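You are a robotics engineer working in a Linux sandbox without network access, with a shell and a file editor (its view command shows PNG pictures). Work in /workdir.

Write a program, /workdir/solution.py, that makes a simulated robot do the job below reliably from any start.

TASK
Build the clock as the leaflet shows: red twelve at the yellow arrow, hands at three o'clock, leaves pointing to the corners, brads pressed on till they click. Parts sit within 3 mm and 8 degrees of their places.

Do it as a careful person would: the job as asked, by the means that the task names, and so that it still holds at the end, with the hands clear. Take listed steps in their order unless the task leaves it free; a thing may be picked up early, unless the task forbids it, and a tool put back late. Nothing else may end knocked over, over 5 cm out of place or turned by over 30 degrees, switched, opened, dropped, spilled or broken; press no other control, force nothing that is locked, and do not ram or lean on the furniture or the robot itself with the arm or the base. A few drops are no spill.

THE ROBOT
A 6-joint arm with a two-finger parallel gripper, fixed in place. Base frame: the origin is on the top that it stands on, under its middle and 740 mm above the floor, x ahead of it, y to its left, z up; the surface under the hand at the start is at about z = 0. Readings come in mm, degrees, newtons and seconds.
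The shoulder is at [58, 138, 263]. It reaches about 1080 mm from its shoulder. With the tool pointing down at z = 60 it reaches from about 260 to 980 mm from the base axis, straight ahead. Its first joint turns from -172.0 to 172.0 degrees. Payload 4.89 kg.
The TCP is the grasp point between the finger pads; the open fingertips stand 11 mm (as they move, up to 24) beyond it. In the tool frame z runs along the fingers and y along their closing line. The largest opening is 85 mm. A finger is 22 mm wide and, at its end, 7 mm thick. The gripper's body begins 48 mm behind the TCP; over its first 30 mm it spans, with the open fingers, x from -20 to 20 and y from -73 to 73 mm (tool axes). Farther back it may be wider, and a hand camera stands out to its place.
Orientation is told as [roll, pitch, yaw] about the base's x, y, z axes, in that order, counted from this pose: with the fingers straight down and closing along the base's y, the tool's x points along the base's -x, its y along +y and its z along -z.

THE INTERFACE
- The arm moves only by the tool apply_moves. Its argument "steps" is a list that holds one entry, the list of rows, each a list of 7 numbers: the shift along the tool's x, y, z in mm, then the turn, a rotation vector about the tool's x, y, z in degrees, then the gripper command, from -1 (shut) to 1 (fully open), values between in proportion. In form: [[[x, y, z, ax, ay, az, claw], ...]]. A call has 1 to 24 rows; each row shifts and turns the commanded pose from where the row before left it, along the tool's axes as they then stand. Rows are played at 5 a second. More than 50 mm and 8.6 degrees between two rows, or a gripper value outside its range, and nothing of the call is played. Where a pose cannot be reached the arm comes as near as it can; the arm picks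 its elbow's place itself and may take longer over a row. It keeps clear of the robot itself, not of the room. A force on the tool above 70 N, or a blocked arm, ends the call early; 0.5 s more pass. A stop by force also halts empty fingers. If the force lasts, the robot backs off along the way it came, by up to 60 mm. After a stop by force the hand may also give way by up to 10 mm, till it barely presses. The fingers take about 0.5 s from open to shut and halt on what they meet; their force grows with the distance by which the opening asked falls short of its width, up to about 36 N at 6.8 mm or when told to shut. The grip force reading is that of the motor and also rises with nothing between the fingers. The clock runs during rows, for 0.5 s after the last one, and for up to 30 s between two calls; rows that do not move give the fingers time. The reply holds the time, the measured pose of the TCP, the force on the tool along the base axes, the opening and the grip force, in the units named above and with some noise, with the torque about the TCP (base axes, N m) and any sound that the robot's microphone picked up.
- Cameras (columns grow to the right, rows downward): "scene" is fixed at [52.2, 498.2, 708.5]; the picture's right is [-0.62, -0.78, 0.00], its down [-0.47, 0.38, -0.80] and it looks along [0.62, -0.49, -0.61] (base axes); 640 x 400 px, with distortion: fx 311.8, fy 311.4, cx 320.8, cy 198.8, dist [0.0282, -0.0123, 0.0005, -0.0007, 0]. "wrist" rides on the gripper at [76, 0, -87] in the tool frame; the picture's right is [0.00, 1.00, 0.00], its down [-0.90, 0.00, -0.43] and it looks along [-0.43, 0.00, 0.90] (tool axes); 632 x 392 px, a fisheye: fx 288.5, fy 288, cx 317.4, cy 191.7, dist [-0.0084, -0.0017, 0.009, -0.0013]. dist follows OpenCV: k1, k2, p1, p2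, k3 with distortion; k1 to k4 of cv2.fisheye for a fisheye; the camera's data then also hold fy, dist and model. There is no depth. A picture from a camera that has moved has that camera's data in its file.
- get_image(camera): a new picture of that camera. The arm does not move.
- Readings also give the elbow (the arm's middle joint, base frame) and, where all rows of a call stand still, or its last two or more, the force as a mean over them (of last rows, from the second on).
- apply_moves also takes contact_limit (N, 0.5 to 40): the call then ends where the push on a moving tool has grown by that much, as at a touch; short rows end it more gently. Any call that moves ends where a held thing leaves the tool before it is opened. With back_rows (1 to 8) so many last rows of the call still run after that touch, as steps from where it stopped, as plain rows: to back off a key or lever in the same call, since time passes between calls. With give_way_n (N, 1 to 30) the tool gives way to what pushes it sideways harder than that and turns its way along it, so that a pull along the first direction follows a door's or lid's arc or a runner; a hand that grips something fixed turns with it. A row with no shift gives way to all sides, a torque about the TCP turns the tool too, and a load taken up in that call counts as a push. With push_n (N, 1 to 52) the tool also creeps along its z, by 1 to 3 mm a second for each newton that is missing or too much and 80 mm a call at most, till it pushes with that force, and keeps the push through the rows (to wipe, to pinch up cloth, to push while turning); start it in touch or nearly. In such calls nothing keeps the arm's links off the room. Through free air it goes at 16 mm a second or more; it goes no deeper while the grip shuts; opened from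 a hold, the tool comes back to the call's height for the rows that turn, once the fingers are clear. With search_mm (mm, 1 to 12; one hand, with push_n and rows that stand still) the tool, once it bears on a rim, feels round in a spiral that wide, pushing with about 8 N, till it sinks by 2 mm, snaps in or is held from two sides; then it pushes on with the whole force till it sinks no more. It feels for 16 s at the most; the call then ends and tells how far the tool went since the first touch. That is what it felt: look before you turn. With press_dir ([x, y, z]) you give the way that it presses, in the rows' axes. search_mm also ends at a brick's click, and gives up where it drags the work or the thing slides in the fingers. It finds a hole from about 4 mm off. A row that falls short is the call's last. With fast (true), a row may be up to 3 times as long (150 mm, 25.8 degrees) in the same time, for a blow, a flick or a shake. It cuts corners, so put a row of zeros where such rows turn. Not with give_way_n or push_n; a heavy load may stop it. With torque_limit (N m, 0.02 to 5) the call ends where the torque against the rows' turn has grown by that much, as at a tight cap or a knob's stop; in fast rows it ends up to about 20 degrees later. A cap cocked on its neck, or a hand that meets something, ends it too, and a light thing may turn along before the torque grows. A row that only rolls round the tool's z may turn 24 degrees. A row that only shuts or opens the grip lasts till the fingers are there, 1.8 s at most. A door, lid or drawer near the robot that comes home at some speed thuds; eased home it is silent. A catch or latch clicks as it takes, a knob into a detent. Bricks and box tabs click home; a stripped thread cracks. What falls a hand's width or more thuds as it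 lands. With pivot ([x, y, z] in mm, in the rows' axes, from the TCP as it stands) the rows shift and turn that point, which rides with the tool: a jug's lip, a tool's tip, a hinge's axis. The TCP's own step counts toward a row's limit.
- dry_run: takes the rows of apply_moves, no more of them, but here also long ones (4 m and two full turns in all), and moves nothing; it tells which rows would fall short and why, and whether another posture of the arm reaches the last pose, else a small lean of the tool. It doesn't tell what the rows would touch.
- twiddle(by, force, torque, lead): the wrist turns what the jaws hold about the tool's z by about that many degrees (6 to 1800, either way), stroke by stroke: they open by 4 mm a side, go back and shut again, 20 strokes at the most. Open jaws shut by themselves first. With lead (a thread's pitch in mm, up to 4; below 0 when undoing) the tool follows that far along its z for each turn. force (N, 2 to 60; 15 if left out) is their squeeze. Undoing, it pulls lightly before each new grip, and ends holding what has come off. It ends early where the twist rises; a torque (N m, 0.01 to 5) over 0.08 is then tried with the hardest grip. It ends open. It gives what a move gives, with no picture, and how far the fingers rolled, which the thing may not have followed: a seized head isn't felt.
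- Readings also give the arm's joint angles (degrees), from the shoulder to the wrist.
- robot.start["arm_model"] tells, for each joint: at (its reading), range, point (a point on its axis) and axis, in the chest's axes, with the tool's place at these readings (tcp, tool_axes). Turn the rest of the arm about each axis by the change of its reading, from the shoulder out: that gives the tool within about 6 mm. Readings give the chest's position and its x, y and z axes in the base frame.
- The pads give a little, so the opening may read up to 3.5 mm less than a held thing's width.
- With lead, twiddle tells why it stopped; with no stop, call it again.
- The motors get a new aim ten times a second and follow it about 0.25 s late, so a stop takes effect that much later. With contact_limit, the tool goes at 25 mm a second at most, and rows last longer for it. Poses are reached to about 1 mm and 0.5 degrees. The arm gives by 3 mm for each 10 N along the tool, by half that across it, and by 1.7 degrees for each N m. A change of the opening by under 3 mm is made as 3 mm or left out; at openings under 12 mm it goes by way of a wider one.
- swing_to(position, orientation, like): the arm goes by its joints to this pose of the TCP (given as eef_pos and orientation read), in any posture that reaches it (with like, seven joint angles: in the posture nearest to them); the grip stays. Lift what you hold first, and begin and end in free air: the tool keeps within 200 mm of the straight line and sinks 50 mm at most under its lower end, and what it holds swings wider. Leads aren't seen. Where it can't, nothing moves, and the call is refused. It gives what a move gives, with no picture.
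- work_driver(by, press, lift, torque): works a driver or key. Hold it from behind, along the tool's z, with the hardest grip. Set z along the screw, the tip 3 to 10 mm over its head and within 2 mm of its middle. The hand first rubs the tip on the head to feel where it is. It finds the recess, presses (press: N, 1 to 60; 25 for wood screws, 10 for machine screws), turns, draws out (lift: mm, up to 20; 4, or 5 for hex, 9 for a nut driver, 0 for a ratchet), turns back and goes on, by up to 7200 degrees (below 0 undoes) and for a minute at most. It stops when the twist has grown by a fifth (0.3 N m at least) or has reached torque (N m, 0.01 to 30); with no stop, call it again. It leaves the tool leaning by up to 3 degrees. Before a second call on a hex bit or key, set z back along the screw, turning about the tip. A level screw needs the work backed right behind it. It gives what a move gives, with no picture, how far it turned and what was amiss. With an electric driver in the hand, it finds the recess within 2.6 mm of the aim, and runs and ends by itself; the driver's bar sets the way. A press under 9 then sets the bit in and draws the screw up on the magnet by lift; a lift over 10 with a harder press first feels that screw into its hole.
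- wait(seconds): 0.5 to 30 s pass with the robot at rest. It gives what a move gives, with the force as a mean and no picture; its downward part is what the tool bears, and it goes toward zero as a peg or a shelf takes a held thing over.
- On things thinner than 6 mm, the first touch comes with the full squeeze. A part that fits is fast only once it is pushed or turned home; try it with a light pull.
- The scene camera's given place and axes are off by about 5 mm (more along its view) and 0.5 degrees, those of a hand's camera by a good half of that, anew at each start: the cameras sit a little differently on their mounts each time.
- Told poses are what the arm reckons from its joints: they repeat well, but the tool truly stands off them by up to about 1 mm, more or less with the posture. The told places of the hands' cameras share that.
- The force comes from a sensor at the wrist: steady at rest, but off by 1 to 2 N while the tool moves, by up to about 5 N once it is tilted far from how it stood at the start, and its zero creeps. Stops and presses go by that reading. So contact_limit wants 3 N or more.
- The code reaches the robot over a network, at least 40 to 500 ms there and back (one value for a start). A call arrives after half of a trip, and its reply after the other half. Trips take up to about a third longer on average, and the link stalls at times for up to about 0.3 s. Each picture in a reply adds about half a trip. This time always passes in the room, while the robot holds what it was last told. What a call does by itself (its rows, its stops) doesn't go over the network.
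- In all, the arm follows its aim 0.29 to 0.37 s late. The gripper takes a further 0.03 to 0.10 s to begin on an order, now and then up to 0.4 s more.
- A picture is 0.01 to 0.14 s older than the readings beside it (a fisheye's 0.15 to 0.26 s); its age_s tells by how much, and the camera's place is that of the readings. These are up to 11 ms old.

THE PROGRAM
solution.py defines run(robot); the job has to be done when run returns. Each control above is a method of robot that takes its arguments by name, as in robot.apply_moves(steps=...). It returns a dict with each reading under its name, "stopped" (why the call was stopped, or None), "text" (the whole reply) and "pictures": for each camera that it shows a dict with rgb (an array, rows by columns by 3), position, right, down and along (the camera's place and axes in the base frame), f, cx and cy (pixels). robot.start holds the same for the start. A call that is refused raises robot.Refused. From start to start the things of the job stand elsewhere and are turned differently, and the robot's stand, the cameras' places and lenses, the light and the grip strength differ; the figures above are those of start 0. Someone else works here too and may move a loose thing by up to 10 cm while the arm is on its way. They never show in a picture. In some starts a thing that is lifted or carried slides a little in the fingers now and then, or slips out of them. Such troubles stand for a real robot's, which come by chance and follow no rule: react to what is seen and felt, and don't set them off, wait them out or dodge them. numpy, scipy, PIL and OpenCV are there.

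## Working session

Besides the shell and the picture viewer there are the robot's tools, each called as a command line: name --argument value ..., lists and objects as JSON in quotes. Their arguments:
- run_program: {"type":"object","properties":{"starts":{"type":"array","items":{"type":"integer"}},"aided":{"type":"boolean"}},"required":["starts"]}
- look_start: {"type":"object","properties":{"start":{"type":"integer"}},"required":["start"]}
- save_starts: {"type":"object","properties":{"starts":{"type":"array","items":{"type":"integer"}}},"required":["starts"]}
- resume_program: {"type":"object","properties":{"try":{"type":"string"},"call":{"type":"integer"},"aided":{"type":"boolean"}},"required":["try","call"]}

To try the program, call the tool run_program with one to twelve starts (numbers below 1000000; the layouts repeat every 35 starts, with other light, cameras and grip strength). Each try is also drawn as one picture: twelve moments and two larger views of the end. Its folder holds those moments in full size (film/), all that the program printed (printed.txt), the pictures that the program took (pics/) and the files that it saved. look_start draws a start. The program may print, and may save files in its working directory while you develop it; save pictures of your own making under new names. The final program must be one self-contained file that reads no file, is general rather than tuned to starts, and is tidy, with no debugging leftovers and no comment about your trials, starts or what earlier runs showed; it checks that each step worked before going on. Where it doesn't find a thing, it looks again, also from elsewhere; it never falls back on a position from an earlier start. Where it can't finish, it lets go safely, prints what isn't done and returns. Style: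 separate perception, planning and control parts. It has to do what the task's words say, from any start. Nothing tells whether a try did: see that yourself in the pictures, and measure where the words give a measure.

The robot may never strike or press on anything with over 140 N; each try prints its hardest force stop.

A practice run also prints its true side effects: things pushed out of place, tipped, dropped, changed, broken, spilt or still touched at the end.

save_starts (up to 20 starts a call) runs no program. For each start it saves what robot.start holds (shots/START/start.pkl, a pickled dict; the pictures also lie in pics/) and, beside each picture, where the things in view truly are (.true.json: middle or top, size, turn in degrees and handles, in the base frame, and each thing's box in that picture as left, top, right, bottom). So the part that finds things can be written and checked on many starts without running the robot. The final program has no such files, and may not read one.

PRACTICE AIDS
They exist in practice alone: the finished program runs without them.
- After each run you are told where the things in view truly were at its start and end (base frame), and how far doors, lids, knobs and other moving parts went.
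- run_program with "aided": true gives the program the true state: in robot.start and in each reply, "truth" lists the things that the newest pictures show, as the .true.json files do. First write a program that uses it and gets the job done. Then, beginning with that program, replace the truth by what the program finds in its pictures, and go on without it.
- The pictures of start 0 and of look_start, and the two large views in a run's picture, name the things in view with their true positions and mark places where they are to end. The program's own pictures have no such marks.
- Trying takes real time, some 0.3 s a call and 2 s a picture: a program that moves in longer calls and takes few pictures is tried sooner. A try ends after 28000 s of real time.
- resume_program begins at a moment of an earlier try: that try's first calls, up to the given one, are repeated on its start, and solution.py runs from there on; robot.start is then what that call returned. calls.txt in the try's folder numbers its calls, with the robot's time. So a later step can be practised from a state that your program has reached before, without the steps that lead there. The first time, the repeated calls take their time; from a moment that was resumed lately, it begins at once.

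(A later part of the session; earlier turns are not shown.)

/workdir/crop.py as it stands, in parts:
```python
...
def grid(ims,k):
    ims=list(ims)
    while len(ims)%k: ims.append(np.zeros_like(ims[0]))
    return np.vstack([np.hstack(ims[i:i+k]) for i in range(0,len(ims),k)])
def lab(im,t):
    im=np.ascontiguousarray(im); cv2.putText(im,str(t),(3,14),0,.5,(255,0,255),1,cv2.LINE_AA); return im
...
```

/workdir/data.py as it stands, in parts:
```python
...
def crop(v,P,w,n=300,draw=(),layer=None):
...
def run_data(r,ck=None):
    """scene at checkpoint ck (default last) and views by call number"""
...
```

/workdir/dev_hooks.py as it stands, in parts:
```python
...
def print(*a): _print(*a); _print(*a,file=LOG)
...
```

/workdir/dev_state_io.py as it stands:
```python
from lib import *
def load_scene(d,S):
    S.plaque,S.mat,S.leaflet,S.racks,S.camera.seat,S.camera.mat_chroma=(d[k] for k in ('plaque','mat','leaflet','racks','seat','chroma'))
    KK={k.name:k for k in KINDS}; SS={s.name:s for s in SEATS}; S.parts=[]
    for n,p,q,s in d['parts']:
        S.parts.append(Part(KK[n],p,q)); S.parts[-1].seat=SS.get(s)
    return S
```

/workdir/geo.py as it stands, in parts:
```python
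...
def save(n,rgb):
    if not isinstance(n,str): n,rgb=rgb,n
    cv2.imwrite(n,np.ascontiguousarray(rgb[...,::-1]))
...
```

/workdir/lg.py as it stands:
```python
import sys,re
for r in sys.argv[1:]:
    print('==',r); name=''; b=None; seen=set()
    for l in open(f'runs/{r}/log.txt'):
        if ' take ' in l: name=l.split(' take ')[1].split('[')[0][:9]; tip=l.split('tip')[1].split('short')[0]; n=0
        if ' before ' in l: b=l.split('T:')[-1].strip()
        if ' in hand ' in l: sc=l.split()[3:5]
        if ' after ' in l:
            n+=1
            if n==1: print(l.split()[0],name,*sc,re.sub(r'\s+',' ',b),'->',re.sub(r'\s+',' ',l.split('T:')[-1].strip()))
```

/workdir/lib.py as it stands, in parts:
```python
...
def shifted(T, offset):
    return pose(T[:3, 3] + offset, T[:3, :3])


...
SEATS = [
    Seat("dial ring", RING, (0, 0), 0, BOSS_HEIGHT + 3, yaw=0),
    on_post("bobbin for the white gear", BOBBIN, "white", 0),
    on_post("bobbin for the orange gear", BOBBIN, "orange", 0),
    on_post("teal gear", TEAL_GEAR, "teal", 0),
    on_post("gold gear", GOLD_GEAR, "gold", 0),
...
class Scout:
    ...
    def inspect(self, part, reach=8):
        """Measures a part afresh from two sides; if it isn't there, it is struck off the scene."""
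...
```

```bash
cd /workdir && cat src/h_space.py; for r in 026_start5 026_start1; do echo "#### $r"; awk '/upper leaves t=/{f=1} f' runs/$r/log.txt | cut -c1-230 | head -120; done
```

```text
# ======================================================================================
# Planning: free space, routes and viewpoints.
# ======================================================================================

class HeightMap:
    """The workplace as a map of heights, to test tool poses against."""

    ORIGIN, SIZE = np.array([-400.0, -1000.0]), (2000, 1700)
    COARSE = 5
    TALL = 2000.0

    def __init__(self):
        self.heights = np.zeros(self.SIZE, np.float32)
        self._widened = {}

    def add(self, triangles):
        """Raises the map to the highest corner of each triangle."""
        corners = (triangles[..., :2] - self.ORIGIN).round().astype(np.int32)
        low = np.clip(corners.min(axis=(0, 1)), 0, None)
        high = np.maximum(corners.max(axis=(0, 1)) + 1, low)
        region = self.heights[low[1]:high[1], low[0]:high[0]]
        if region.size:
            layer, tops = np.zeros_like(region), triangles[..., 2].max(axis=1)
            for k in np.argsort(tops):
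                cv2.fillConvexPoly(layer, corners[k] - low, float(tops[k]))
            np.maximum(region, layer, out=region)
        self._widened.clear()

    def at(self, points, margin=0):
        """The greatest height within the margin of each point."""
        cell = 1 if margin < 8 else self.COARSE
        if margin not in self._widened:
            heights = self.heights
            if cell > 1:
                heights = cv2.dilate(heights, np.ones((cell, cell), np.uint8))
                heights = np.ascontiguousarray(heights[cell // 2::cell, cell // 2::cell])
            size = 2 * round(margin / cell) + 1
            self._widened[margin] = cv2.dilate(
                heights, cv2.getStructuringElement(cv2.MORPH_ELLIPSE, (size, size)))
        heights = self._widened[margin]
        index = ((points[..., :2] - self.ORIGIN + 0.5) / cell).astype(int)
        return heights[np.clip(index[..., 1], 0, heights.shape[0] - 1),
                       np.clip(index[..., 0], 0, heights.shape[1] - 1)]

    def clearance(self, tools, points, margin):
        """For each tool pose, how high the lowest of these points on the tool stays."""
        batches = (placed_by(batch, points) for batch in np.array_split(tools, len(tools) // 1000 + 1))
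        return np.concatenate([(placed[..., 2] - self.at(placed, margin)).min(axis=1)
                               for placed in batches])


def pad_points(opening, gap=0.0):
    """Points on the fingertips, all the way from this opening to one that is a gap wider a side."""
    half, tip = opening / 2, fingertip(opening)
    pads = both_sides((-11, half, tip - 38), (11, half + 7 + gap, tip))
    points = np.concatenate([box_points(*pad, 3.2) for pad in pads])
    return points[(np.abs(points[:, 0]) > 10.9) | (points[:, 2] > tip - 0.1)]


def hand_points(opening):
    return np.concatenate([box_points(*part, 16) for part in finger_links(opening) + HAND_BODY])


def placed_by(tools, points):
    return points @ tools[:, :3, :3].transpose(0, 2, 1) + tools[:, None, :3, 3]


def nearest_to_segment(points, start, end):
    """For each row, the least distance of its points from its segment."""
    along, points = (end - start)[:, None], points - start[:, None]
    share = np.clip(np.sum(points * along, axis=2) / np.sum(along * along, axis=2), 0, 1)
    return np.linalg.norm(points - share[..., None] * along, axis=2).min(axis=1)


def map_of(scene, but=None):
    """The heights of the workplace; walls are taken to stand close behind and beside the mat."""
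    space = HeightMap()
    space.add(stand_triangles())
    if scene.mat is not None:
        x, y = MAT_HALF
        space.add(apply(scene.mat, sheet(rectangle(MAT_HALF))))
        for low, high in (((-2000, y + 230), (2000, 2000)), ((-2000, -y), (-x - 200, 2000))):
            space.add(apply(scene.mat, box((*low, 0), (*high, HeightMap.TALL))))
        (width, length), lean = LEAFLET_HALF, np.radians(LEAFLET_LEAN)
        for up in np.arange(0, 2 * length, 8.0):
            space.add(apply(scene.leaflet, box(
                (-width - 2, up * np.sin(lean) - 2, 0),
                (width + 2, 2 * length * np.sin(lean) + 30, 6 + (up + 8) * np.cos(lean)))))
    if scene.plaque is not None:
        space.add(apply(scene.plaque, np.concatenate(PLAQUE_SOLID)))
    for T, half in zip(scene.racks, RACK_HALVES):
        space.add(apply(T, rack_solid(half)))
    for part in scene.parts:
        if part is not but:
            space.add(part.solid)
    return space


class Planner:
    """Chooses tool poses that the arm reaches without touching anything, and ways to them."""

    LINK_RADIUS = 62
    UNSEEN = 48.0    # how high a part may reach that lies where none is known

    def __init__(self, kinematics):
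        self.kinematics = kinematics

    def in_reach(self, tools, opening):
        """Which poses the arm takes without coming near itself; its joints and their places."""
        joints, good = self.kinematics.inverse(tools)
        _, points, axes = self.kinematics.forward(joints)
        hand = placed_by(tools, hand_points(opening))
        wrist = np.stack([tools[:, :3, 3] - length * tools[:, :3, 2]
                          for length in (170, 205, 245, 280)] + [points[:, 4]], axis=1)
        elbow = points[:, 2] + 131 * axes[:, 1]
        for start, end, room in ((points[:, 0], points[:, 1], 143), (points[:, 1], elbow, 135)):
            good &= nearest_to_segment(hand, start, end) > 90
            good &= nearest_to_segment(wrist, start, end) > room
        return good, joints, points

    def arm_clear(self, tools, space, opening):
        """Which poses are in reach with the hand's body and the arm's links clear; the joints."""
        good = space.clearance(tools, hand_points(opening), 10) > 4
        joints = np.tile(self.kinematics.home, (len(tools), 1))
        if good.any():
            reached, joints[good], points = self.in_reach(tools[good], opening)
            elbow, wrist = points[:, 2], points[:, 3]
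            behind = [tools[good, :3, 3] - length * tools[good, :3, 2] for length in (190, 245)]
            links = np.stack([wrist + share * (elbow - wrist) for share in np.linspace(0, 1, 6)]
                             + [points[:, 4]] + behind, axis=1)
            room = links[..., 2] - space.at(links, self.LINK_RADIUS)
            good[good] = reached & (room.min(axis=1) > self.LINK_RADIUS)
        return good, joints

    def pose_clear(self, tools, space, opening, gap, load=np.zeros((0, 3))):
        """As arm_clear, with the fingertips and their load at least the gap above everything."""
        good, joints = self.arm_clear(tools, space, opening)
        return good & (space.clearance(tools, np.vstack([pad_points(opening), load]), 5) > gap), joints

    def sweep(self, start, goal):
        """Poses from start to goal, turning the way round that the last joint allows."""
        joints = self.kinematics.inverse(np.array([start, goal]))[0]
        swing = joints[1] - joints[0]
        spin = swing[0] - swing[-1]
        spin += wrap(yaw_of(goal) - yaw_of(start) - spin)
        lean = angle(start[:3, 2], goal[:3, 2])
        count = int(max(distance(start, goal) / 36, np.hypot(spin, lean) / 6.5)) + 1
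        return np.array([tool_pose(start[:3, 3] + share * (goal[:3, 3] - start[:3, 3]),
                                   yaw_of(start) + share * spin,
                                   start[:3, 2] + share * (goal[:3, 2] - start[:3, 2]))
                         for share in np.linspace(0, 1, count + 1)[1:]])

    def route(self, start, goal, space, opening, gap, load=np.zeros((0, 3))):
        """The lowest free way between two poses: straight, over the top, or by way of the middle."""
        def lifted(T, height):
            return shifted(T, max(0, height - T[2, 3]) * Z)

        def middle(T):
            base = self.kinematics.points[0] * (1, 1, 0)
            position = base + 400 * unit((T[:3, 3] - base) * (1, 1, 0)) + T[2, 3] * Z
            return tool_pose(position, yaw_of(T))

        ways = [[]]
        for heights in ((75, 95, 115, 140), (175, 215, 335)):
            ends = [(lifted(start, height), lifted(goal, height)) for height in heights]
            ways += [[up, down] for up, down in ends]
            for up, down in ends[1:]:
                ways += [[up, middle(up), down], [up, middle(down), down],
                         [up, middle(up), middle(down), down], [middle(up), middle(down)],
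                         [middle(up), down], [up, middle(down)]]
        tips = np.vstack([pad_points(opening), load])
        least = min(gap, space.clearance(np.array([start, goal]), tips, 5).min() - 1)
        for stations in ways:
            stations = [start] + stations + [goal]
            way = np.concatenate([self.sweep(a, b) for a, b in zip(stations, stations[1:])])
            fine = np.array([blend(a, b, share) for a, b in zip([start, *way], way)
                             for share in (0.25, 0.5, 0.75, 1)])
            aside = np.minimum(*(np.linalg.norm((fine - end)[:, :2, 3], axis=1) for end in (start, goal)))
            low = placed_by(fine, tips)[..., 2].min(axis=1) < self.UNSEEN
            if ((space.clearance(fine, tips, 5) < np.where(aside > 15, gap, least))
                    | (low & (aside > 15))).any():
                continue
            good, joints = self.arm_clear(way, space, opening)
            rising = [np.linalg.norm((T - start)[:2, 3]) + np.linalg.norm(turn_between(T, start)) < 8
                      for T in way]
            if any(rising):
                good[rising], joints[rising], _ = self.in_reach(way[rising], opening)
            if good.all() and np.abs(np.diff(joints, axis=0))[1:].max(initial=0) < 40:
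                return way
        return None

    def viewpoint(self, target, reach, space, opening, gap, now, wish=None, unlike=()):
        """A tool pose from which the hand camera sees the target from about that far.

        wish is the line of sight that is preferred; those in unlike are to be avoided."""
        candidates, costs, sights = [], [], []
        for yaw in np.arange(-180, 180, 15.0):
            forward, left = turn(Z, yaw) @ X, turn(Z, yaw) @ Y
            for pitch, roll in ((0, 0), (12, 0), (25, 0), (40, 0), (-14, 0), (-28, 0), (-42, 0),
                                (0, 20), (0, -20), (-20, 20), (-20, -20), (20, 20), (20, -20)):
                direction = -Z + np.tan(np.radians(pitch)) * forward + np.tan(np.radians(roll)) * left
                T = tool_pose((0, 0, 0), yaw, direction)
                for slant, longer in ((28, 1), (10, 1), (22, 1.25), (0, 1.25), (10, 1.6)):
                    sight = T[:3, :3] @ turn(Y, -slant) @ Z
                    position = target - longer * reach * sight - T[:3, :3] @ CAMERA_PLACE
                    candidates.append(shifted(T, position))
                    sights.append(sight)
                    costs.append(np.hypot(pitch, roll) / 30 + 4 * (longer - 1) + (28 - slant) / 60)
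        candidates, costs, sights = np.array(candidates), np.array(costs), np.array(sights)
        costs += np.abs(wrap(yaw_of(candidates) - yaw_of(now))) / 250
        costs += np.clip(angle(sights, -Z) - 45, 0, None) / 8
        if wish is not None:
            costs += angle(sights, wish) / 12
        for other in unlike:
            costs += np.clip(42 - angle(sights, other), 0, None) / 8
        for back in (25, 45, 70):
            blocker = target - back * sights
            costs += 3 * (space.at(blocker) > blocker[:, 2] + 2)
        order = np.argsort(costs)
        for batch in np.array_split(order, 12):
            good = self.pose_clear(candidates[batch], space, opening, gap)[0]
            yield from candidates[batch[good]]
#### 026_start5
== #484 upper leaves t=990 cpu=105
    490 take leaf sprig [ 183.97 -183.59   25.3 ] 0.0 w 44.78 5.5 tilt 18.0 18.01 tip [-1.34 10.49  5.3 ] short 0.0
    493 measure 1.22 [0.05 0.09 0.1 ] 0.4
    493 measured [0.8  0.13 0.7 ] [-0.53  0.   -1.62] T:[-1.6  0.4 -0.2] yaw-0.2 tilt 0/0
    497 grip 28.5 [-0.16 -1.01 -0.54]
    500 plaque 0.74 [ 0.42 -0.05 -0.2 ]
    502 plaque 0.67 [-0.02  0.23  0.2 ]
    502 before T:[-2.4 -1.9  1.5] yaw-8.5 tilt 1/0
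    502 in hand 0.42 0.71 [ 0.34  0.78 -0.1 ] [-0.75  2.14  6.35]
    502 after  T:[-1.5 -1.9  1.5] yaw-2.7 tilt 1/3
    505 above [-0.17 -0.51]
    506 height 3.24 1.6
    509 plaque 0.61 [0.43 0.13 0.3 ]
    509 on seat 1.23 [ 0.07  0.27 -0.28] [ 0.07  0.05 -2.62]
    509 seated T:[-1.7 -0.  -0.7] yaw-0.0 tilt 0/0 T:[-2.3  0.3 -0.9] yaw-2.7 tilt 0/0
== #510 lower leaves t=1047 cpu=112
    515 take leaf sprig [ 203.6  -285.29   16.28] 90.06 w 44.78 5.5 tilt 42.06 48.04 tip [4.51 8.8  4.53] short 4.51
    518 measure 1.13 [-0.   -0.05 -0.01] 0.5
    518 measured [ 0.01 -0.    0.05] [-0.15 -0.18 -0.44] T:[-0.7 -0.3 -0.9] yaw-2.2 tilt 90/90
    522 grip 28.2 [ 0.02  1.05 -0.31]
    526 plaque 0.69 [-1.24 -2.98 -0.01]
    528 plaque 0.6 [ 0.15  0.46 -0.55]
    528 before T:[ 1.5 -1.9 -1.2] yaw+19.1 tilt 2/0
    528 in hand 0.33 0.52 [0.   1.08 0.67] [-3.02 -2.68 -1.04]
    528 after  T:[ 1.1 -2.7 -1.4] yaw+16.1 tilt 2/3
    529 above [-0.2   0.09]
    530 height 10.81 3.35
    533 plaque 0.58 [-0.38 -0.28  0.34]
    533 before T:[ 1.4 -2.  -1.3] yaw+16.3 tilt 2/0
    533 in hand 0.35 0.54 [-0.15  0.4   0.31] [-1.32 -1.86 -2.73]
    533 after  T:[ 0.8 -2.  -1.5] yaw+13.4 tilt 2/2
    535 above [-0.1   0.02]
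    536 height 10.22 3.22
    539 plaque 0.58 [ 0.13  1.71 -0.33]
    539 before T:[ 0.3 -2.9 -1. ] yaw+13.9 tilt 2/0
    539 in hand 0.37 0.56 [-0.88  0.01  0.23] [-1.4  -0.39 -2.16]
    539 after  T:[ 0.7 -2.6 -1. ] yaw+11.4 tilt 2/1
    540 above [-0.51 -0.66]
    541 height 13.31 3.75
    544 plaque 0.55 [-0.12 -0.05  0.06]
    544 before T:[ 0.7 -2.7 -0.9] yaw+11.4 tilt 3/0
    544 in hand 0.35 0.56 [-0.76  0.09  0.03] [-0.21  0.01 -1.19]
    544 after  T:[ 1.2 -2.7 -0.9] yaw+10.4 tilt 3/1
    546 above [-0.33  0.45]
    547 height 4.76 4.53
    550 plaque 0.44 [ 0.08 -0.93 -0.13]
    550 on seat 1.11 [ 0.43 -0.16 -0.03] [-0.02  0.09 42.64]
    556 on seat 1.29 [ 0.42  0.31 -0.51] [-0.02  0.09 41.6 ]
    556 seated T:[ 0.   1.2 -0. ] yaw+0.5 tilt 0/0 T:[ 4.3 -7.7 -0.5] yaw+42.1 tilt 0/0
    556 take leaf sprig [314.14  28.5   27.81] 0.0 w 16.0 5.5 tilt 6.0 6.04 tip [-0.   -7.2   3.25] short 0.0
    560 measure 1.35 [-0.03  0.09 -0.04] 0.04
    560 measured [-0.23 -0.22  0.44] [-0.09  0.    0.82] T:[ 0.5  1.1 -0.5] yaw+1.3 tilt 0/0
    563 grip 11.5 [ 0.05  0.34 -0.09]
    566 plaque 0.6 [-3.1   1.93 -0.01]
    566 before T:[-0.7  0.6  0.8] yaw+2.3 tilt 1/0
    566 in hand 0.31 0.8 [-8.66  0.   10.19] [  0.   -28.93   0.4 ]
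    566 after  T:[ 10.3   0.5 -15.9] yaw+2.7 tilt 1/29
    569 above [-0.6 -0.2]
    570 height 2.21 1.6
    573 plaque 0.58 [ 3.17  0.22 -0.02]
    573 on seat 0.41 [ 0.08 -0.13 -0.22] [-0.04  0.08  8.91]
    578 on seat 0.54 [ 2.32 -0.54  1.32] [-0.04  0.08 13.11]
    578 seated T:[ 3.3  0.4 17.2] yaw-16.3 tilt 72/0 T:[ 6.1 -3.3 18.5] yaw-3.2 tilt 72/0
lower leaves: the part is not in its seat
lower leaves: there is no way to grip the part
    592 shove [321.18  -4.76  56.27] [321.18  42.24  56.27] [322.1  42.3  56.8]
lower leaves: there is no way to grip the part
lower leaves: there is no way to grip the part
lower leaves: there is no way to grip the part
lower leaves: there is no way to grip the part
   #623  [296.4, 65.0, 66.1] F [0.7, 0.2, -0.2] op 85.1 0.0 {'out of reach, approached as far as the arm can': "row 22 (row 22: the arm would meet the robot's body; short by 4.0 mm and 0.0 degrees)"}
lower leaves: there is no way to grip the part
lower leaves: there is no way to grip the part
lower leaves: there is no way to grip the part
lower leaves: there is no way to grip the part
lower leaves: there is no way to grip the part
lower leaves: there is no way to grip the part
lower leaves: there is no way to grip the part
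lower leaves: there is no way to grip the part
FAILED the lower leaves could not be put in place
== #661 end t=1485 cpu=193
#### 026_start1
== #493 upper leaves t=913 cpu=104
    501 take leaf sprig [ 182.96 -183.81   26.19] 0.0 w 44.78 5.5 tilt 18.0 18.08 tip [-1.34 10.49  5.3 ] short 0.0
    505 measure 1.3 [ 0.05  0.06 -0.07] 0.42
    505 measured [ 0.15  0.23 -0.19] [-0.39  0.   -1.21] T:[ 0.1  0.4 -0.2] yaw+0.4 tilt 0/0
    508 grip 28.3 [ 0.19 -0.45 -0.02]
    511 plaque 0.78 [ 0.09  0.84 -0.04]
    513 plaque 0.72 [0.56 0.22 0.36]
    513 before T:[-2.2 -0.9  1. ] yaw-8.4 tilt 1/0
    513 in hand 0.46 0.72 [-0.3   1.24 -0.24] [0.23 1.97 8.35]
    513 after  T:[-0.2 -1.   1. ] yaw-0.4 tilt 1/3
    514 above [0.2  0.48]
    515 height 0.61 1.6
    518 plaque 0.69 [-0.11 -0.2  -0.09]
    518 on seat 1.25 [-0.01  0.17 -0.52] [-0.01  0.08  0.34]
    518 seated T:[ 0.4  0.9 -0.5] yaw+0.5 tilt 0/0 T:[ 0.5  1.1 -1. ] yaw+0.9 tilt 0/0
== #519 lower leaves t=976 cpu=110
    534 shove [ 177.61 -305.32   28.87] [ 130.61 -305.32   28.87] [ 160.3 -305.2   29.1]
    542 take leaf sprig [ 142.32 -292.31    9.06] 84.5 w 42.12 5.5 tilt 6.55 12.0 tip [6.92 5.29 5.91] short 0.0
    545 measure 1.05 [ 0.31 -0.94 -1.92] 11.66
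lower leaves: the part does not seem to lie as it did
    550 take leaf sprig [ 142.26 -292.19    9.11] 89.19 w 44.78 5.5 tilt 5.4 6.0 tip [6.27 7.86 6.68] short 0.0
    553 measure 1.12 [ 0.12 -0.04 -0.25] 0.54
    553 measured [ 0.08 -0.18 -0.29] [0.4  0.37 0.04] T:[ 0.3 -0.8 -1.8] yaw-0.9 tilt 90/90
    555 grip 28.3 [-0.24 -0.04  0.19]
    559 set down [575.46 224.91  16.15] 89.8
    566 take leaf sprig [572.75 225.91  16.98] 88.5 w 44.78 5.5 tilt 46.55 41.96 tip [3.66 9.25 4.97] short 3.25
    569 measure 1.18 [ 0.41  0.23 -1.01] 2.81
    569 measured [ 0.29  0.61 -1.19] [1.47 0.34 2.37] T:[ 1.   0.3 -0.9] yaw+0.0 tilt 90/89
    571 grip 28.3 [-0.19 -0.57  0.17]
    575 plaque 0.82 [-0.65 -1.65 -0.23]
    577 plaque 0.63 [-0.02  0.22  0.25]
    577 before T:[ 2.2 -2.  -1.1] yaw+15.7 tilt 1/0
    577 in hand 0.38 0.58 [-1.11  2.19  0.88] [-5.08 -0.9  -6.28]
    577 after  T:[ 2.  -3.2 -1. ] yaw+7.6 tilt 1/1
    580 above [-0.09  0.14]
    581 height 15.1 16.02
    584 plaque 0.59 [-0.61  0.13  0.01]
    584 before T:[ 2.3 -3.  -1.6] yaw+7.4 tilt 3/0
    584 in hand 0.4 0.61 [0.32 0.6  0.14] [-1.16  0.44 -2.11]
    584 after  T:[ 1.6 -3.2 -1.4] yaw+5.0 tilt 3/1
    585 above [-0.3   0.21]
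    586 height 15.04 16.05
    589 plaque 0.57 [ 0.38  0.52 -0.34]
    589 before T:[ 1.7 -3.7 -0.8] yaw+5.1 tilt 3/0
    589 in hand 0.39 0.6 [-0.1  -0.45  0.02] [-0.22  0.18 -1.61]
    589 after  T:[ 1.5 -3.  -0.8] yaw+3.7 tilt 3/1
    592 above [ 0.69 -0.53]
    593 height 18.55 18.9
    596 plaque 0.58 [0.17 0.23 0.05]
    596 before T:[ 0.7 -3.1 -0.9] yaw+3.5 tilt 3/0
    596 in hand 0.4 0.6 [-0.38  0.06  0.02] [-0.21  0.32 -0.22]
    596 after  T:[ 1.1 -3.1 -0.8] yaw+3.2 tilt 3/1
    597 above [ 0.25 -0.16]
    598 height 3.63 4.08
    601 plaque 0.46 [ 0.11  0.12 -0.41]
    601 on seat 1.1 [ 0.75 -0.3   0.27] [-0.08  0.02 36.98]
    607 on seat 1.31 [ 0.46 -0.59 -0.15] [-0.08  0.02 35.43]
    607 seated T:[ 1.9  1.3 -0.4] yaw+0.0 tilt 0/0 T:[ 5.2 -7.3 -0.5] yaw+35.5 tilt 0/0
    607 take leaf sprig [311.26  30.1   28.17] 0.0 w 16.0 5.5 tilt 12.0 12.08 tip [-0.   -7.03  3.49] short 0.0
    611 measure 1.37 [ 0.08 -0.1   0.04] 0.6
    611 measured [ 0.38 -0.65 -0.04] [-0.33  0.    1.53] T:[ 2.   1.4 -0.3] yaw+1.6 tilt 0/0
    614 grip 11.9 [-0.36  0.53  0.26]
    617 plaque 0.61 [-1.42 -0.22 -0.  ]
    617 before T:[-2.2 -0.3  0.1] yaw+2.6 tilt 2/0
    617 in hand 0.31 0.79 [-6.83 -0.06  8.04] [ -0.   -26.41  -1.08]
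    617 after  T:[  7.3  -0.  -13.8] yaw+1.5 tilt 2/26
    620 above [0.78 0.31]
    621 height 3.09 1.6
    624 plaque 0.67 [ 1.69 -0.03 -0.01]
    624 on seat 0.19 [0.31 0.25 0.21] [-0.08 -0.01 -2.15]
    629 on seat 0.32 [ 0.54 -0.85 -0.73] [-0.08  0.05 70.19]
    629 seated T:[ 7.8 22.9 21.2] yaw-44.8 tilt 90/0 T:[17.9  9.1 20.5] yaw+25.4 tilt 90/0
lower leaves: the part is not in its seat
lower leaves: there is no way to grip the part
lower leaves: there is no way to grip the part
lower leaves: there is no way to grip the part
lower leaves: there is no way to grip the part
lower leaves: there is no way to grip the part
lower leaves: there is no way to grip the part
lower leaves: there is no way to grip the part
lower leaves: there is no way to grip the part
lower leaves: there is no way to grip the part
lower leaves: there is no way to grip the part
lower leaves: there is no way to grip the part
FAILED the lower leaves could not be put in place
== #678 end t=1356 cpu=190
```

```bash
cd /workdir; python3 lg.py 026_start5 026_start1 026_start10 026_start0 | grep -E "flow|==|leaf|red f|blue|yellow"
```

```text
== 026_start5
387 blue flow 0.46 0.59 [0.3 0.1 0.5] yaw+0.0 tilt 1/0 -> [-0.7 -1.3 0.6] yaw+0.0 tilt 1/1
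407 red flowe 0.54 0.65 [ 0.4 -0.1 -0.2] yaw+0.0 tilt 2/0 -> [-0. -1.3 -0.3] yaw+0.0 tilt 2/3
427 yellow fl 0.52 0.58 [-1.1 0.3 0.3] yaw+0.0 tilt 0/1 -> [0. 0.8 0.2] yaw+0.0 tilt 0/1
477 red flowe 0.54 0.73 [ 0.3 0.7 -0.5] yaw+0.0 tilt 3/0 -> [ 1.3 0.6 -0.4] yaw+0.0 tilt 3/1
502 leaf spri 0.42 0.71 [-2.4 -1.9 1.5] yaw-8.5 tilt 1/0 -> [-1.5 -1.9 1.5] yaw-2.7 tilt 1/3
528 leaf spri 0.33 0.52 [ 1.5 -1.9 -1.2] yaw+19.1 tilt 2/0 -> [ 1.1 -2.7 -1.4] yaw+16.1 tilt 2/3
566 leaf spri 0.31 0.8 [-0.7 0.6 0.8] yaw+2.3 tilt 1/0 -> [ 10.3 0.5 -15.9] yaw+2.7 tilt 1/29
== 026_start1
376 blue flow 0.53 0.6 [-1.2 1.1 0.9] yaw+0.0 tilt 0/0 -> [-0.6 1.6 0.9] yaw+0.0 tilt 0/1
393 red flowe 0.62 0.67 [-0.1 0.8 0. ] yaw+0.0 tilt 0/0 -> [ 0.3 1.2 -0. ] yaw+0.0 tilt 0/1
428 yellow fl 0.55 0.54 [ 0.9 -1.2 -0.5] yaw+0.0 tilt 1/0 -> [ 0.3 -1.3 -0.5] yaw+0.0 tilt 1/1
445 red flowe 0.63 0.61 [-0.1 0.7 0. ] yaw+0.0 tilt 0/0 -> [ 1. 1.1 -0.1] yaw+0.0 tilt 0/3
485 red flowe 0.63 0.62 [ 0.4 0. -0. ] yaw+0.0 tilt 2/0 -> [ 1. -0.8 -0.1] yaw+0.0 tilt 2/1
513 leaf spri 0.46 0.72 [-2.2 -0.9 1. ] yaw-8.4 tilt 1/0 -> [-0.2 -1. 1. ] yaw-0.4 tilt 1/3
577 leaf spri 0.38 0.58 [ 2.2 -2. -1.1] yaw+15.7 tilt 1/0 -> [ 2. -3.2 -1. ] yaw+7.6 tilt 1/1
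617 leaf spri 0.31 0.79 [-2.2 -0.3 0.1] yaw+2.6 tilt 2/0 -> [ 7.3 -0. -13.8] yaw+1.5 tilt 2/26
== 026_start10
377 blue flow 0.45 0.63 [ 0.1 -0.2 -0.1] yaw+0.0 tilt 2/0 -> [ 1. -0. -0.2] yaw+0.0 tilt 2/2
394 red flowe 0.5 0.7 [ 1.3 -0.6 0.2] yaw+0.0 tilt 0/0 -> [ 1.2 -0.5 0.1] yaw+0.0 tilt 0/3
436 red flowe 0.47 0.67 [0.2 0.3 0. ] yaw+0.0 tilt 3/0 -> [ 0.8 0.1 -0.1] yaw+0.0 tilt 3/1
515 yellow fl 0.39 0.41 [0.4 0.3 0.5] yaw+0.0 tilt 2/0 -> [0.4 1. 0.3] yaw+0.0 tilt 2/2
571 red flowe 0.5 0.69 [ 0.7 -0.3 0.7] yaw+0.0 tilt 2/0 -> [0.4 0.3 0.7] yaw+0.0 tilt 2/0
601 leaf spri 0.38 0.67 [-4.1 -1.8 3.1] yaw-13.8 tilt 6/0 -> [-1.5 -2.8 3. ] yaw-8.0 tilt 6/2
620 leaf spri 0.32 0.76 [-0.8 1.6 3.3] yaw+13.7 tilt 6/0 -> [-1.3 3. 3.2] yaw+10.4 tilt 6/1
639 leaf spri 0.34 0.75 [-3.5 1.6 3.8] yaw+19.4 tilt 8/0 -> [-2.5 2.4 3.7] yaw+10.9 tilt 8/1
658 leaf spri 0.35 0.78 [ 0.1 -1.1 2.4] yaw+1.9 tilt 0/0 -> [-0.2 -0.5 2.4] yaw+3.4 tilt 0/0
697 leaf spri 0.41 0.53 [ 2.1 -1.9 -0.8] yaw+16.5 tilt 2/0 -> [ 1.4 -3.3 -1.1] yaw+10.6 tilt 2/3
739 leaf spri 0.41 0.54 [ 2. -1.7 -1.6] yaw+19.6 tilt 2/0 -> [ 1.3 -3.6 -1.6] yaw+15.0 tilt 2/2
759 leaf spri 0.23 0.76 [-1.2 1.1 0.7] yaw+1.6 tilt 0/0 -> [ 0. 0.7 -4. ] yaw+2.7 tilt 0/6
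== 026_start0
389 blue flow 0.45 0.57 [-0.2 0.3 -0.1] yaw+0.0 tilt 1/0 -> [ 0.7 -0.1 -0.3] yaw+0.0 tilt 1/2
412 red flowe 0.49 0.58 [0.3 0.2 0.1] yaw+0.0 tilt 1/0 -> [ 0.8 -0.1 0.1] yaw+0.0 tilt 1/1
435 yellow fl 0.42 0.55 [ 1.3 -0.3 -0.5] yaw+0.0 tilt 1/0 -> [ 1.4 0.7 -0.6] yaw+0.0 tilt 1/1
471 red flowe 0.52 0.64 [ 1.3 0.3 -0.3] yaw+0.0 tilt 1/0 -> [ 1.2 0.9 -0.4] yaw+0.0 tilt 1/2
512 red flowe 0.47 0.6 [ 0.2 -0.5 0.8] yaw+0.0 tilt 2/0 -> [0.7 0.4 0.6] yaw+0.0 tilt 2/2
558 leaf spri 0.3 0.81 [-1.4 1.5 0.7] yaw+11.8 tilt 2/0 -> [ 0.3 -0.5 0.7] yaw+5.7 tilt 2/11
599 leaf spri 0.35 0.8 [-3.9 2.5 1.2] yaw+14.7 tilt 3/0 -> [-0.7 -0.4 1.2] yaw+4.2 tilt 3/16
665 leaf spri 0.28 0.72 [ 2.7 2. -0.4] yaw-11.1 tilt 2/0 -> [ 0.5 3.7 -0.4] yaw-2.8 tilt 2/3
684 leaf spri 0.32 0.73 [-0. -0.1 0.8] yaw+6.1 tilt 2/0 -> [-0. -1. 0.8] yaw+3.8 tilt 2/0
718 leaf spri 0.26 0.42 [ 8.6 -3.8 -3.8] yaw+55.7 tilt 6/0 -> [ 6.3 -7.9 -9.3] yaw+50.6 tilt 6/3
761 leaf spri 0.34 0.48 [ 1.7 -2.7 -1. ] yaw+24.0 tilt 3/0 -> [ 1.8 -4.8 -0.9] yaw+20.8 tilt 3/2
781 leaf spri 0.25 0.75 [-1.3 1.4 0.6] yaw+1.4 tilt 1/0 -> [-0.1 1. -3. ] yaw+2.6 tilt 1/7
```

```bash
cd /workdir && for r in 026_start5 026_start1 026_start10 026_start0; do echo "#### $r"; awk '/blue flower t=/{f=1} /lower leaves t=/{f=0} f' runs/$r/log.txt | grep -vE "plaque|measure|before|in hand|after|above|on seat|seated" | sed -E 's/ +/ /g' | cut -c1-150; done
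```

```text
#### 026_start5
== #376 blue flower t=768 cpu=94
 376 take blue flower [ 435.12 -165.69 25.96] 0.0 w 35 5.5 tilt 18.0 18.01 tip [ 1.92 -0.51 5.89] short 0.0
 382 grip 35.2 [0.19 0.29 0.15]
 391 height 1.86 1.6
== #395 upper red flower t=801 cpu=96
 395 take red flower [ 385.44 -215.02 26.7 ] 0.0 w 35 5.5 tilt 18.0 18.03 tip [ 1.99 -1.15 4.94] short 0.0
 402 grip 34.6 [0.09 0.63 0.24]
 411 height 0.78 1.6
== #415 yellow flower t=836 cpu=98
 415 take yellow flower [ 265.01 -340.06 22.03] 0.0 w 35 5.5 tilt 18.0 18.07 tip [-1.62 -1.62 4.94] short 0.0
 421 grip 34.6 [-0.23 -0.14 0.13]
 429 height 1.4 1.6
== #433 lower red flower t=874 cpu=100
 438 take red flower [ 381.38 -340.8 17.2 ] 179.56 w 35 5.5 tilt 36.38 60.0 tip [-5.3 -5.3 9.55] short 0.0
 #442 {'contact_limit': 4} [374.9, -334.5, 30.2] F [0.3, 1.0, -0.7] op 46.1 0.1 {'out of reach, approached as far as the arm can': "row 7 (row 7: the 
 442 grip 46.1 [ 0.15 -0.16 -5.26]
lower red flower: the jaws did not close on the part as planned
 449 take red flower [ 381.29 -340.89 17.07] 179.32 w 35 5.5 tilt 41.76 60.0 tip [-4.61 4.61 8.04] short 0.0
 454 grip 35.2 [-0.28 -0.31 0.04]
 458 set down [630.39 193. 23.39] 77.8
 465 take red flower [638.54 192.64 16.37] 53.7 w 35 5.5 tilt 19.2 36.02 tip [-2.6 0. 8.42] short 0.0
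 472 grip 35.2 [-0.1 -0.33 -0.28]
 480 height 2.42 1.6
== #484 upper leaves t=990 cpu=105
 490 take leaf sprig [ 183.97 -183.59 25.3 ] 0.0 w 44.78 5.5 tilt 18.0 18.01 tip [-1.34 10.49 5.3 ] short 0.0
 497 grip 28.5 [-0.16 -1.01 -0.54]
 506 height 3.24 1.6
#### 026_start1
== #366 blue flower t=696 cpu=92
 366 take blue flower [ 433.19 -166.07 26.53] 0.0 w 35 5.5 tilt 18.0 18.08 tip [ 2.21 -0.59 4.94] short 0.0
 371 grip 35.3 [-0.22 0.26 0.02]
 379 height 1.94 1.6
== #383 upper red flower t=724 cpu=94
 383 take red flower [ 334.39 -264.73 26.71] 0.0 w 35 5.5 tilt 18.0 18.08 tip [ 1.62 -1.62 4.94] short 0.0
 388 grip 35.3 [-0.76 -0.62 -0.12]
 395 height 8.21 1.6
 402 height 11.54 1.6
 408 height 13.49 1.6
 413 height 0.86 1.6
== #417 yellow flower t=774 cpu=97
 417 take yellow flower [ 350.2 -364.35 14.41] 0.0 w 35 5.5 tilt 18.0 18.08 tip [ 1.62 -1.62 4.94] short 0.0
 422 grip 33.9 [ 0.23 -0.13 -0.54]
 431 height 1.71 1.6
== #435 lower red flower t=808 cpu=99
 435 take red flower [ 390.97 -311.43 15.57] 0.0 w 35 5.5 tilt 18.0 18.08 tip [ 0.97 -0.97 7.8 ] short 0.63
 440 grip 34.6 [ 0.04 -0.31 -0.32]
 448 height 10.47 1.6
 455 height 10.61 1.6
 460 height 13.12 1.6
 465 height 12.72 1.6
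 468 set down [614.75 188.82 18.06] 55.04
lower red flower: the part did not go into its seat
 475 take red flower [611.24 187.67 17.5 ] 53.58 w 35 5.5 tilt 29.67 24.05 tip [2.52 0.68 6.14] short 0.0
 480 grip 34.6 [-0.36 0.19 -0.27]
 489 height 1.85 1.6
== #493 upper leaves t=913 cpu=104
 501 take leaf sprig [ 182.96 -183.81 26.19] 0.0 w 44.78 5.5 tilt 18.0 18.08 tip [-1.34 10.49 5.3 ] short 0.0
 508 grip 28.3 [ 0.19 -0.45 -0.02]
 515 height 0.61 1.6
#### 026_start10
== #365 blue flower t=737 cpu=89
 365 take blue flower [ 338.48 -436.2 22.46] 0.0 w 35 5.5 tilt 18.0 17.97 tip [ 1.18 -1.18 6.85] short 0.0
 372 grip 35.2 [ 0.55 -0.18 1.25]
 379 height 1.66 1.6
== #383 upper red flower t=768 cpu=91
 383 take red flower [ 30.92 -509.33 14.06] 0.0 w 35 5.5 tilt 18.0 18.01 tip [-1.99 -1.15 4.94] short 0.0
 389 grip 34.0 [-0.14 0.39 -0.11]
 397 height 12.62 1.6
 402 height 12.72 1.6
 409 height 12.51 1.6
 414 height 10.04 1.6
 417 set down [ 222.64 -300.09 16.26] 51.59
upper red flower: the part did not go into its seat
 424 take red flower [ 222.19 -299.54 16.93] 52.79 w 35 5.5 tilt 28.94 23.97 tip [ 1.31 -2.26 6.14] short 0.0
 431 grip 34.8 [0. 0.03 0.46]
 438 height 12.95 1.6
 443 height 12.73 1.6
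 449 height 13.06 1.6
 455 height 4.76 1.6
== #459 yellow flower t=902 cpu=97
 464 take yellow flower [ 64.97 -526.44 18.18] 178.49 w 35 5.5 tilt 13.47 60.0 tip [ 0.49 -0.13 14.37] short 0.0
 471 grip 34.0 [0.25 0.65 0.38]
 474 set down [ 207.97 -312.29 28.12] 108.1
 481 take yellow flower [ 214.29 -285.09 25.77] 179.49 w 35 5.5 tilt 23.51 60.0 tip [-0.15 0.09 12.38] short 0.0
 490 grip 35.2 [-0.67 -0.6 -0.03]
 494 set down [ 207.91 -312.89 27.6 ] 95.8
 501 take yellow flower [ 201.44 -323.08 16.95] 52.93 w 35 5.5 tilt 16.96 36.01 tip [0.67 2.51 8.42] short 0.0
 509 grip 34.0 [0.59 0.44 0.13]
 518 height 12.88 1.6
 525 height 12.81 1.6
 530 height 13.26 1.6
 535 height 1.97 1.6
== #539 lower red flower t=1066 cpu=105
 544 take red flower [ 202.59 -488.54 11.86] 63.25 w 35 5.5 tilt 28.48 30.0 tip [ 1.7 -2.94 11.64] short 0.0
 549 grip 34.8 [0.5 0.33 0.25]
 552 set down [ 229.05 -299.96 18.11] 54.1
 559 take red flower [ 226.07 -297.96 17.13] 52.65 w 35 5.5 tilt 28.69 24.0 tip [-1.27 -1.27 7.96] short 0.0
 566 grip 34.4 [ 0.46 -1.1 0.16]
 573 height 10.87 1.6
 579 height 2.95 1.6
== #583 upper leaves t=1159 cpu=110
 589 take leaf sprig [ 98.84 -260.15 26.5 ] 0.0 w 46.44 5.5 tilt 18.0 17.97 tip [-0.48 10.93 5.45] short 0.0
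 596 grip 29.5 [-0.31 0.29 -0.32]
 603 height 2.12 1.6
 612 take leaf sprig [ 341.65 -349.35 28.42] 0.0 w 46.44 5.5 tilt 18.0 18.03 tip [ 0.48 10.93 5.45] short 0.0
 617 grip 29.2 [-0.43 0.68 -0.67]
 622 height 1.13 1.6
 630 take leaf sprig [ 341.68 -349.38 28.97] 0.0 w 46.44 5.5 tilt 18.0 18.03 tip [ 0.48 10.93 5.45] short 0.0
 636 grip 29.5 [ 0.63 0.48 -0.59]
 641 height 2.21 1.6
 649 take leaf sprig [ 341.94 -349.72 28.29] 0.0 w 16.0 5.5 tilt 0.0 0.03 tip [-0. -7.5 3.02] short 0.0
 655 grip 12.0 [-0.31 0.08 -0.27]
 662 height 1.17 1.6
#### 026_start0
== #373 blue flower t=745 cpu=103
 378 take blue flower [ 494.85 -111.46 17.54] 55.48 w 35 5.5 tilt 23.88 35.91 tip [ 1.94 -0.52 9.23] short 0.0
 384 grip 35.1 [-0.26 0.5 -0.36]
 391 height 11.37 1.6
 396 height 1.59 1.6
== #400 upper red flower t=799 cpu=105
 400 take red flower [ 419.69 -180.91 26.99] 0.0 w 35 5.5 tilt 18.0 17.88 tip [ 1.99 -1.15 4.94] short 0.0
 407 grip 34.1 [ 0.32 -0.08 -0.05]
 415 height 8.35 1.6
 421 height 1.61 1.6
== #425 yellow flower t=842 cpu=108
 425 take yellow flower [ 324.53 -356.9 14.22] 0.0 w 35 5.5 tilt 18.0 17.84 tip [ 1.15 -1.99 4.94] short 0.0
 430 grip 34.3 [ 0.15 -0.24 -0.31]
 437 height 9.87 1.6
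 444 height 13.08 1.6
 450 height 12.93 1.6
 456 height 5.32 1.6
== #460 lower red flower t=902 cpu=111
 460 take red flower [ 456.25 -240.48 14.62] 0.0 w 35 5.5 tilt 18.0 17.95 tip [2.29 0. 4.94] short 0.0
 466 grip 34.1 [-0.06 -0.28 0.18]
 474 height 10.85 1.6
 481 height 12.74 1.6
 486 height 12.33 1.6
 492 height 10.45 1.6
 495 set down [619.68 253.51 16.57] 52.4
lower red flower: the part did not go into its seat
 502 take red flower [618.84 253.72 18.05] 55.77 w 35 5.5 tilt 25.81 30.04 tip [2.35 1.35 7.31] short 0.0
 507 grip 34.1 [ 0.35 -0.19 -0.21]
 516 height 13.34 1.6
 522 height 9.53 1.6
 529 height 13.07 1.6
 536 height 2.48 1.6
== #540 upper leaves t=1044 cpu=117
 545 take leaf sprig [ 409.21 -307.53 9.01] 89.0 w 44.78 5.5 tilt 29.02 59.83 tip [5.71 8.16 4.7 ] short 5.87
 552 grip 28.1 [ 0.22 0.12 -2.04]
 562 height 14.92 10.14
 568 height 15.54 11.88
 573 height 15.4 12.51
 578 height 15.09 12.19
 582 set down [616.48 274.53 19.26] 88.8
upper leaves: the part did not go into its seat
 589 take leaf sprig [617.95 271.87 17.27] 87.72 w 44.78 5.5 tilt 33.72 53.83 tip [4.03 9.06 5.44] short 4.5
 594 grip 28.1 [ 0.54 0.27 -0.25]
 603 height 16.77 10.32
 608 height 15.74 11.05
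 615 height 16.0 11.47
 622 height 15.51 11.44
 625 set down [625.65 263.84 17.24] 88.36
upper leaves: the part did not go into its seat
 637 take leaf sprig [248.35 90.09 14.33] 176.02 w 16.0 4.0 tilt 38.02 48.0 tip [0. 4.63 5.67] short 0.0
 642 grip 12.0 [ 0.54 0.53 -0.33]
 645 set down [706.73 171.16 44.26] 90.0
 652 take leaf sprig [678.69 193.53 16.74] 91.56 w 44.78 5.5 tilt 61.62 30.1 tip [-0.15 11.12 2.6 ] short 3.81
 660 grip 28.3 [-0.14 -0.13 0.31]
 668 height 5.03 4.35
 676 take leaf sprig [450.59 -40.28 28.38] 0.0 w 16.0 5.5 tilt 0.0 0.17 tip [-0. -7.5 3.02] short 0.0
 681 grip 12.0 [ 0.46 -0.34 0.34]
 686 height 1.36 1.6
```

```bash
cd /workdir && cat > t.py <<'EOF'
from data import *
import lib; lib.note=lambda *a:None
ims=[]
for r,ck,n,k in [('026_start1',383,393,15),('026_start1',435,445,17),('026_start10',383,394,15),('026_start10',459,515,16),('026_start0',425,435,16),('026_start0',460,471,17),('026_start5',376,387,14),('026_start5',510,566,19)]:
    S,V=run_data(r,ck); v=V[n]; seat=SEATS[k]; T=shifted(S.plaque@seat.pose,24*Z)
    ims.append(lab(crop(v,T[:3,3]-4*Z,70,400),f'{r} {n}'))
save(grid(ims,4),'v/a.png') if False else None
import inspect,crop as C; print(inspect.getsource(C))
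EOF
OMP_NUM_THREADS=1 python3 t.py
```

```text
from geo import *
def persp(c,P,w,n=400,img=None):
    """virtual pinhole view centred on P, w mm wide"""
    P=np.array(P,float); d=P-c.p; d/=np.linalg.norm(d)
    ex=np.cross(d,[0,0,1.]); 
    if np.linalg.norm(ex)<.1: ex=-c.R[0]
    ex/=np.linalg.norm(ex); ey=np.cross(ex,d)
    return c.ortho(P,ex,ey,w,w,w/n-1e-9,img)
def grid(ims,k):
    ims=list(ims)
    while len(ims)%k: ims.append(np.zeros_like(ims[0]))
    return np.vstack([np.hstack(ims[i:i+k]) for i in range(0,len(ims),k)])
def lab(im,t):
    im=np.ascontiguousarray(im); cv2.putText(im,str(t),(3,14),0,.5,(255,0,255),1,cv2.LINE_AA); return im
def bright(im,g=.7): return (255*(im/255.)**g).astype(np.uint8)
```

```bash
cd /workdir && grep -n "def save" -A4 geo.py; sed -i 's/^save(grid.*/save("v\/a.png",grid(ims,4))/; /^import inspect/d' t.py; OMP_NUM_THREADS=1 python3 t.py
```

```text
47:def save(n,rgb):
48-    if not isinstance(n,str): n,rgb=rgb,n
49-    cv2.imwrite(n,np.ascontiguousarray(rgb[...,::-1]))
50-def tri(rays):
51-    A=np.zeros((3,3));b=np.zeros(3)
```

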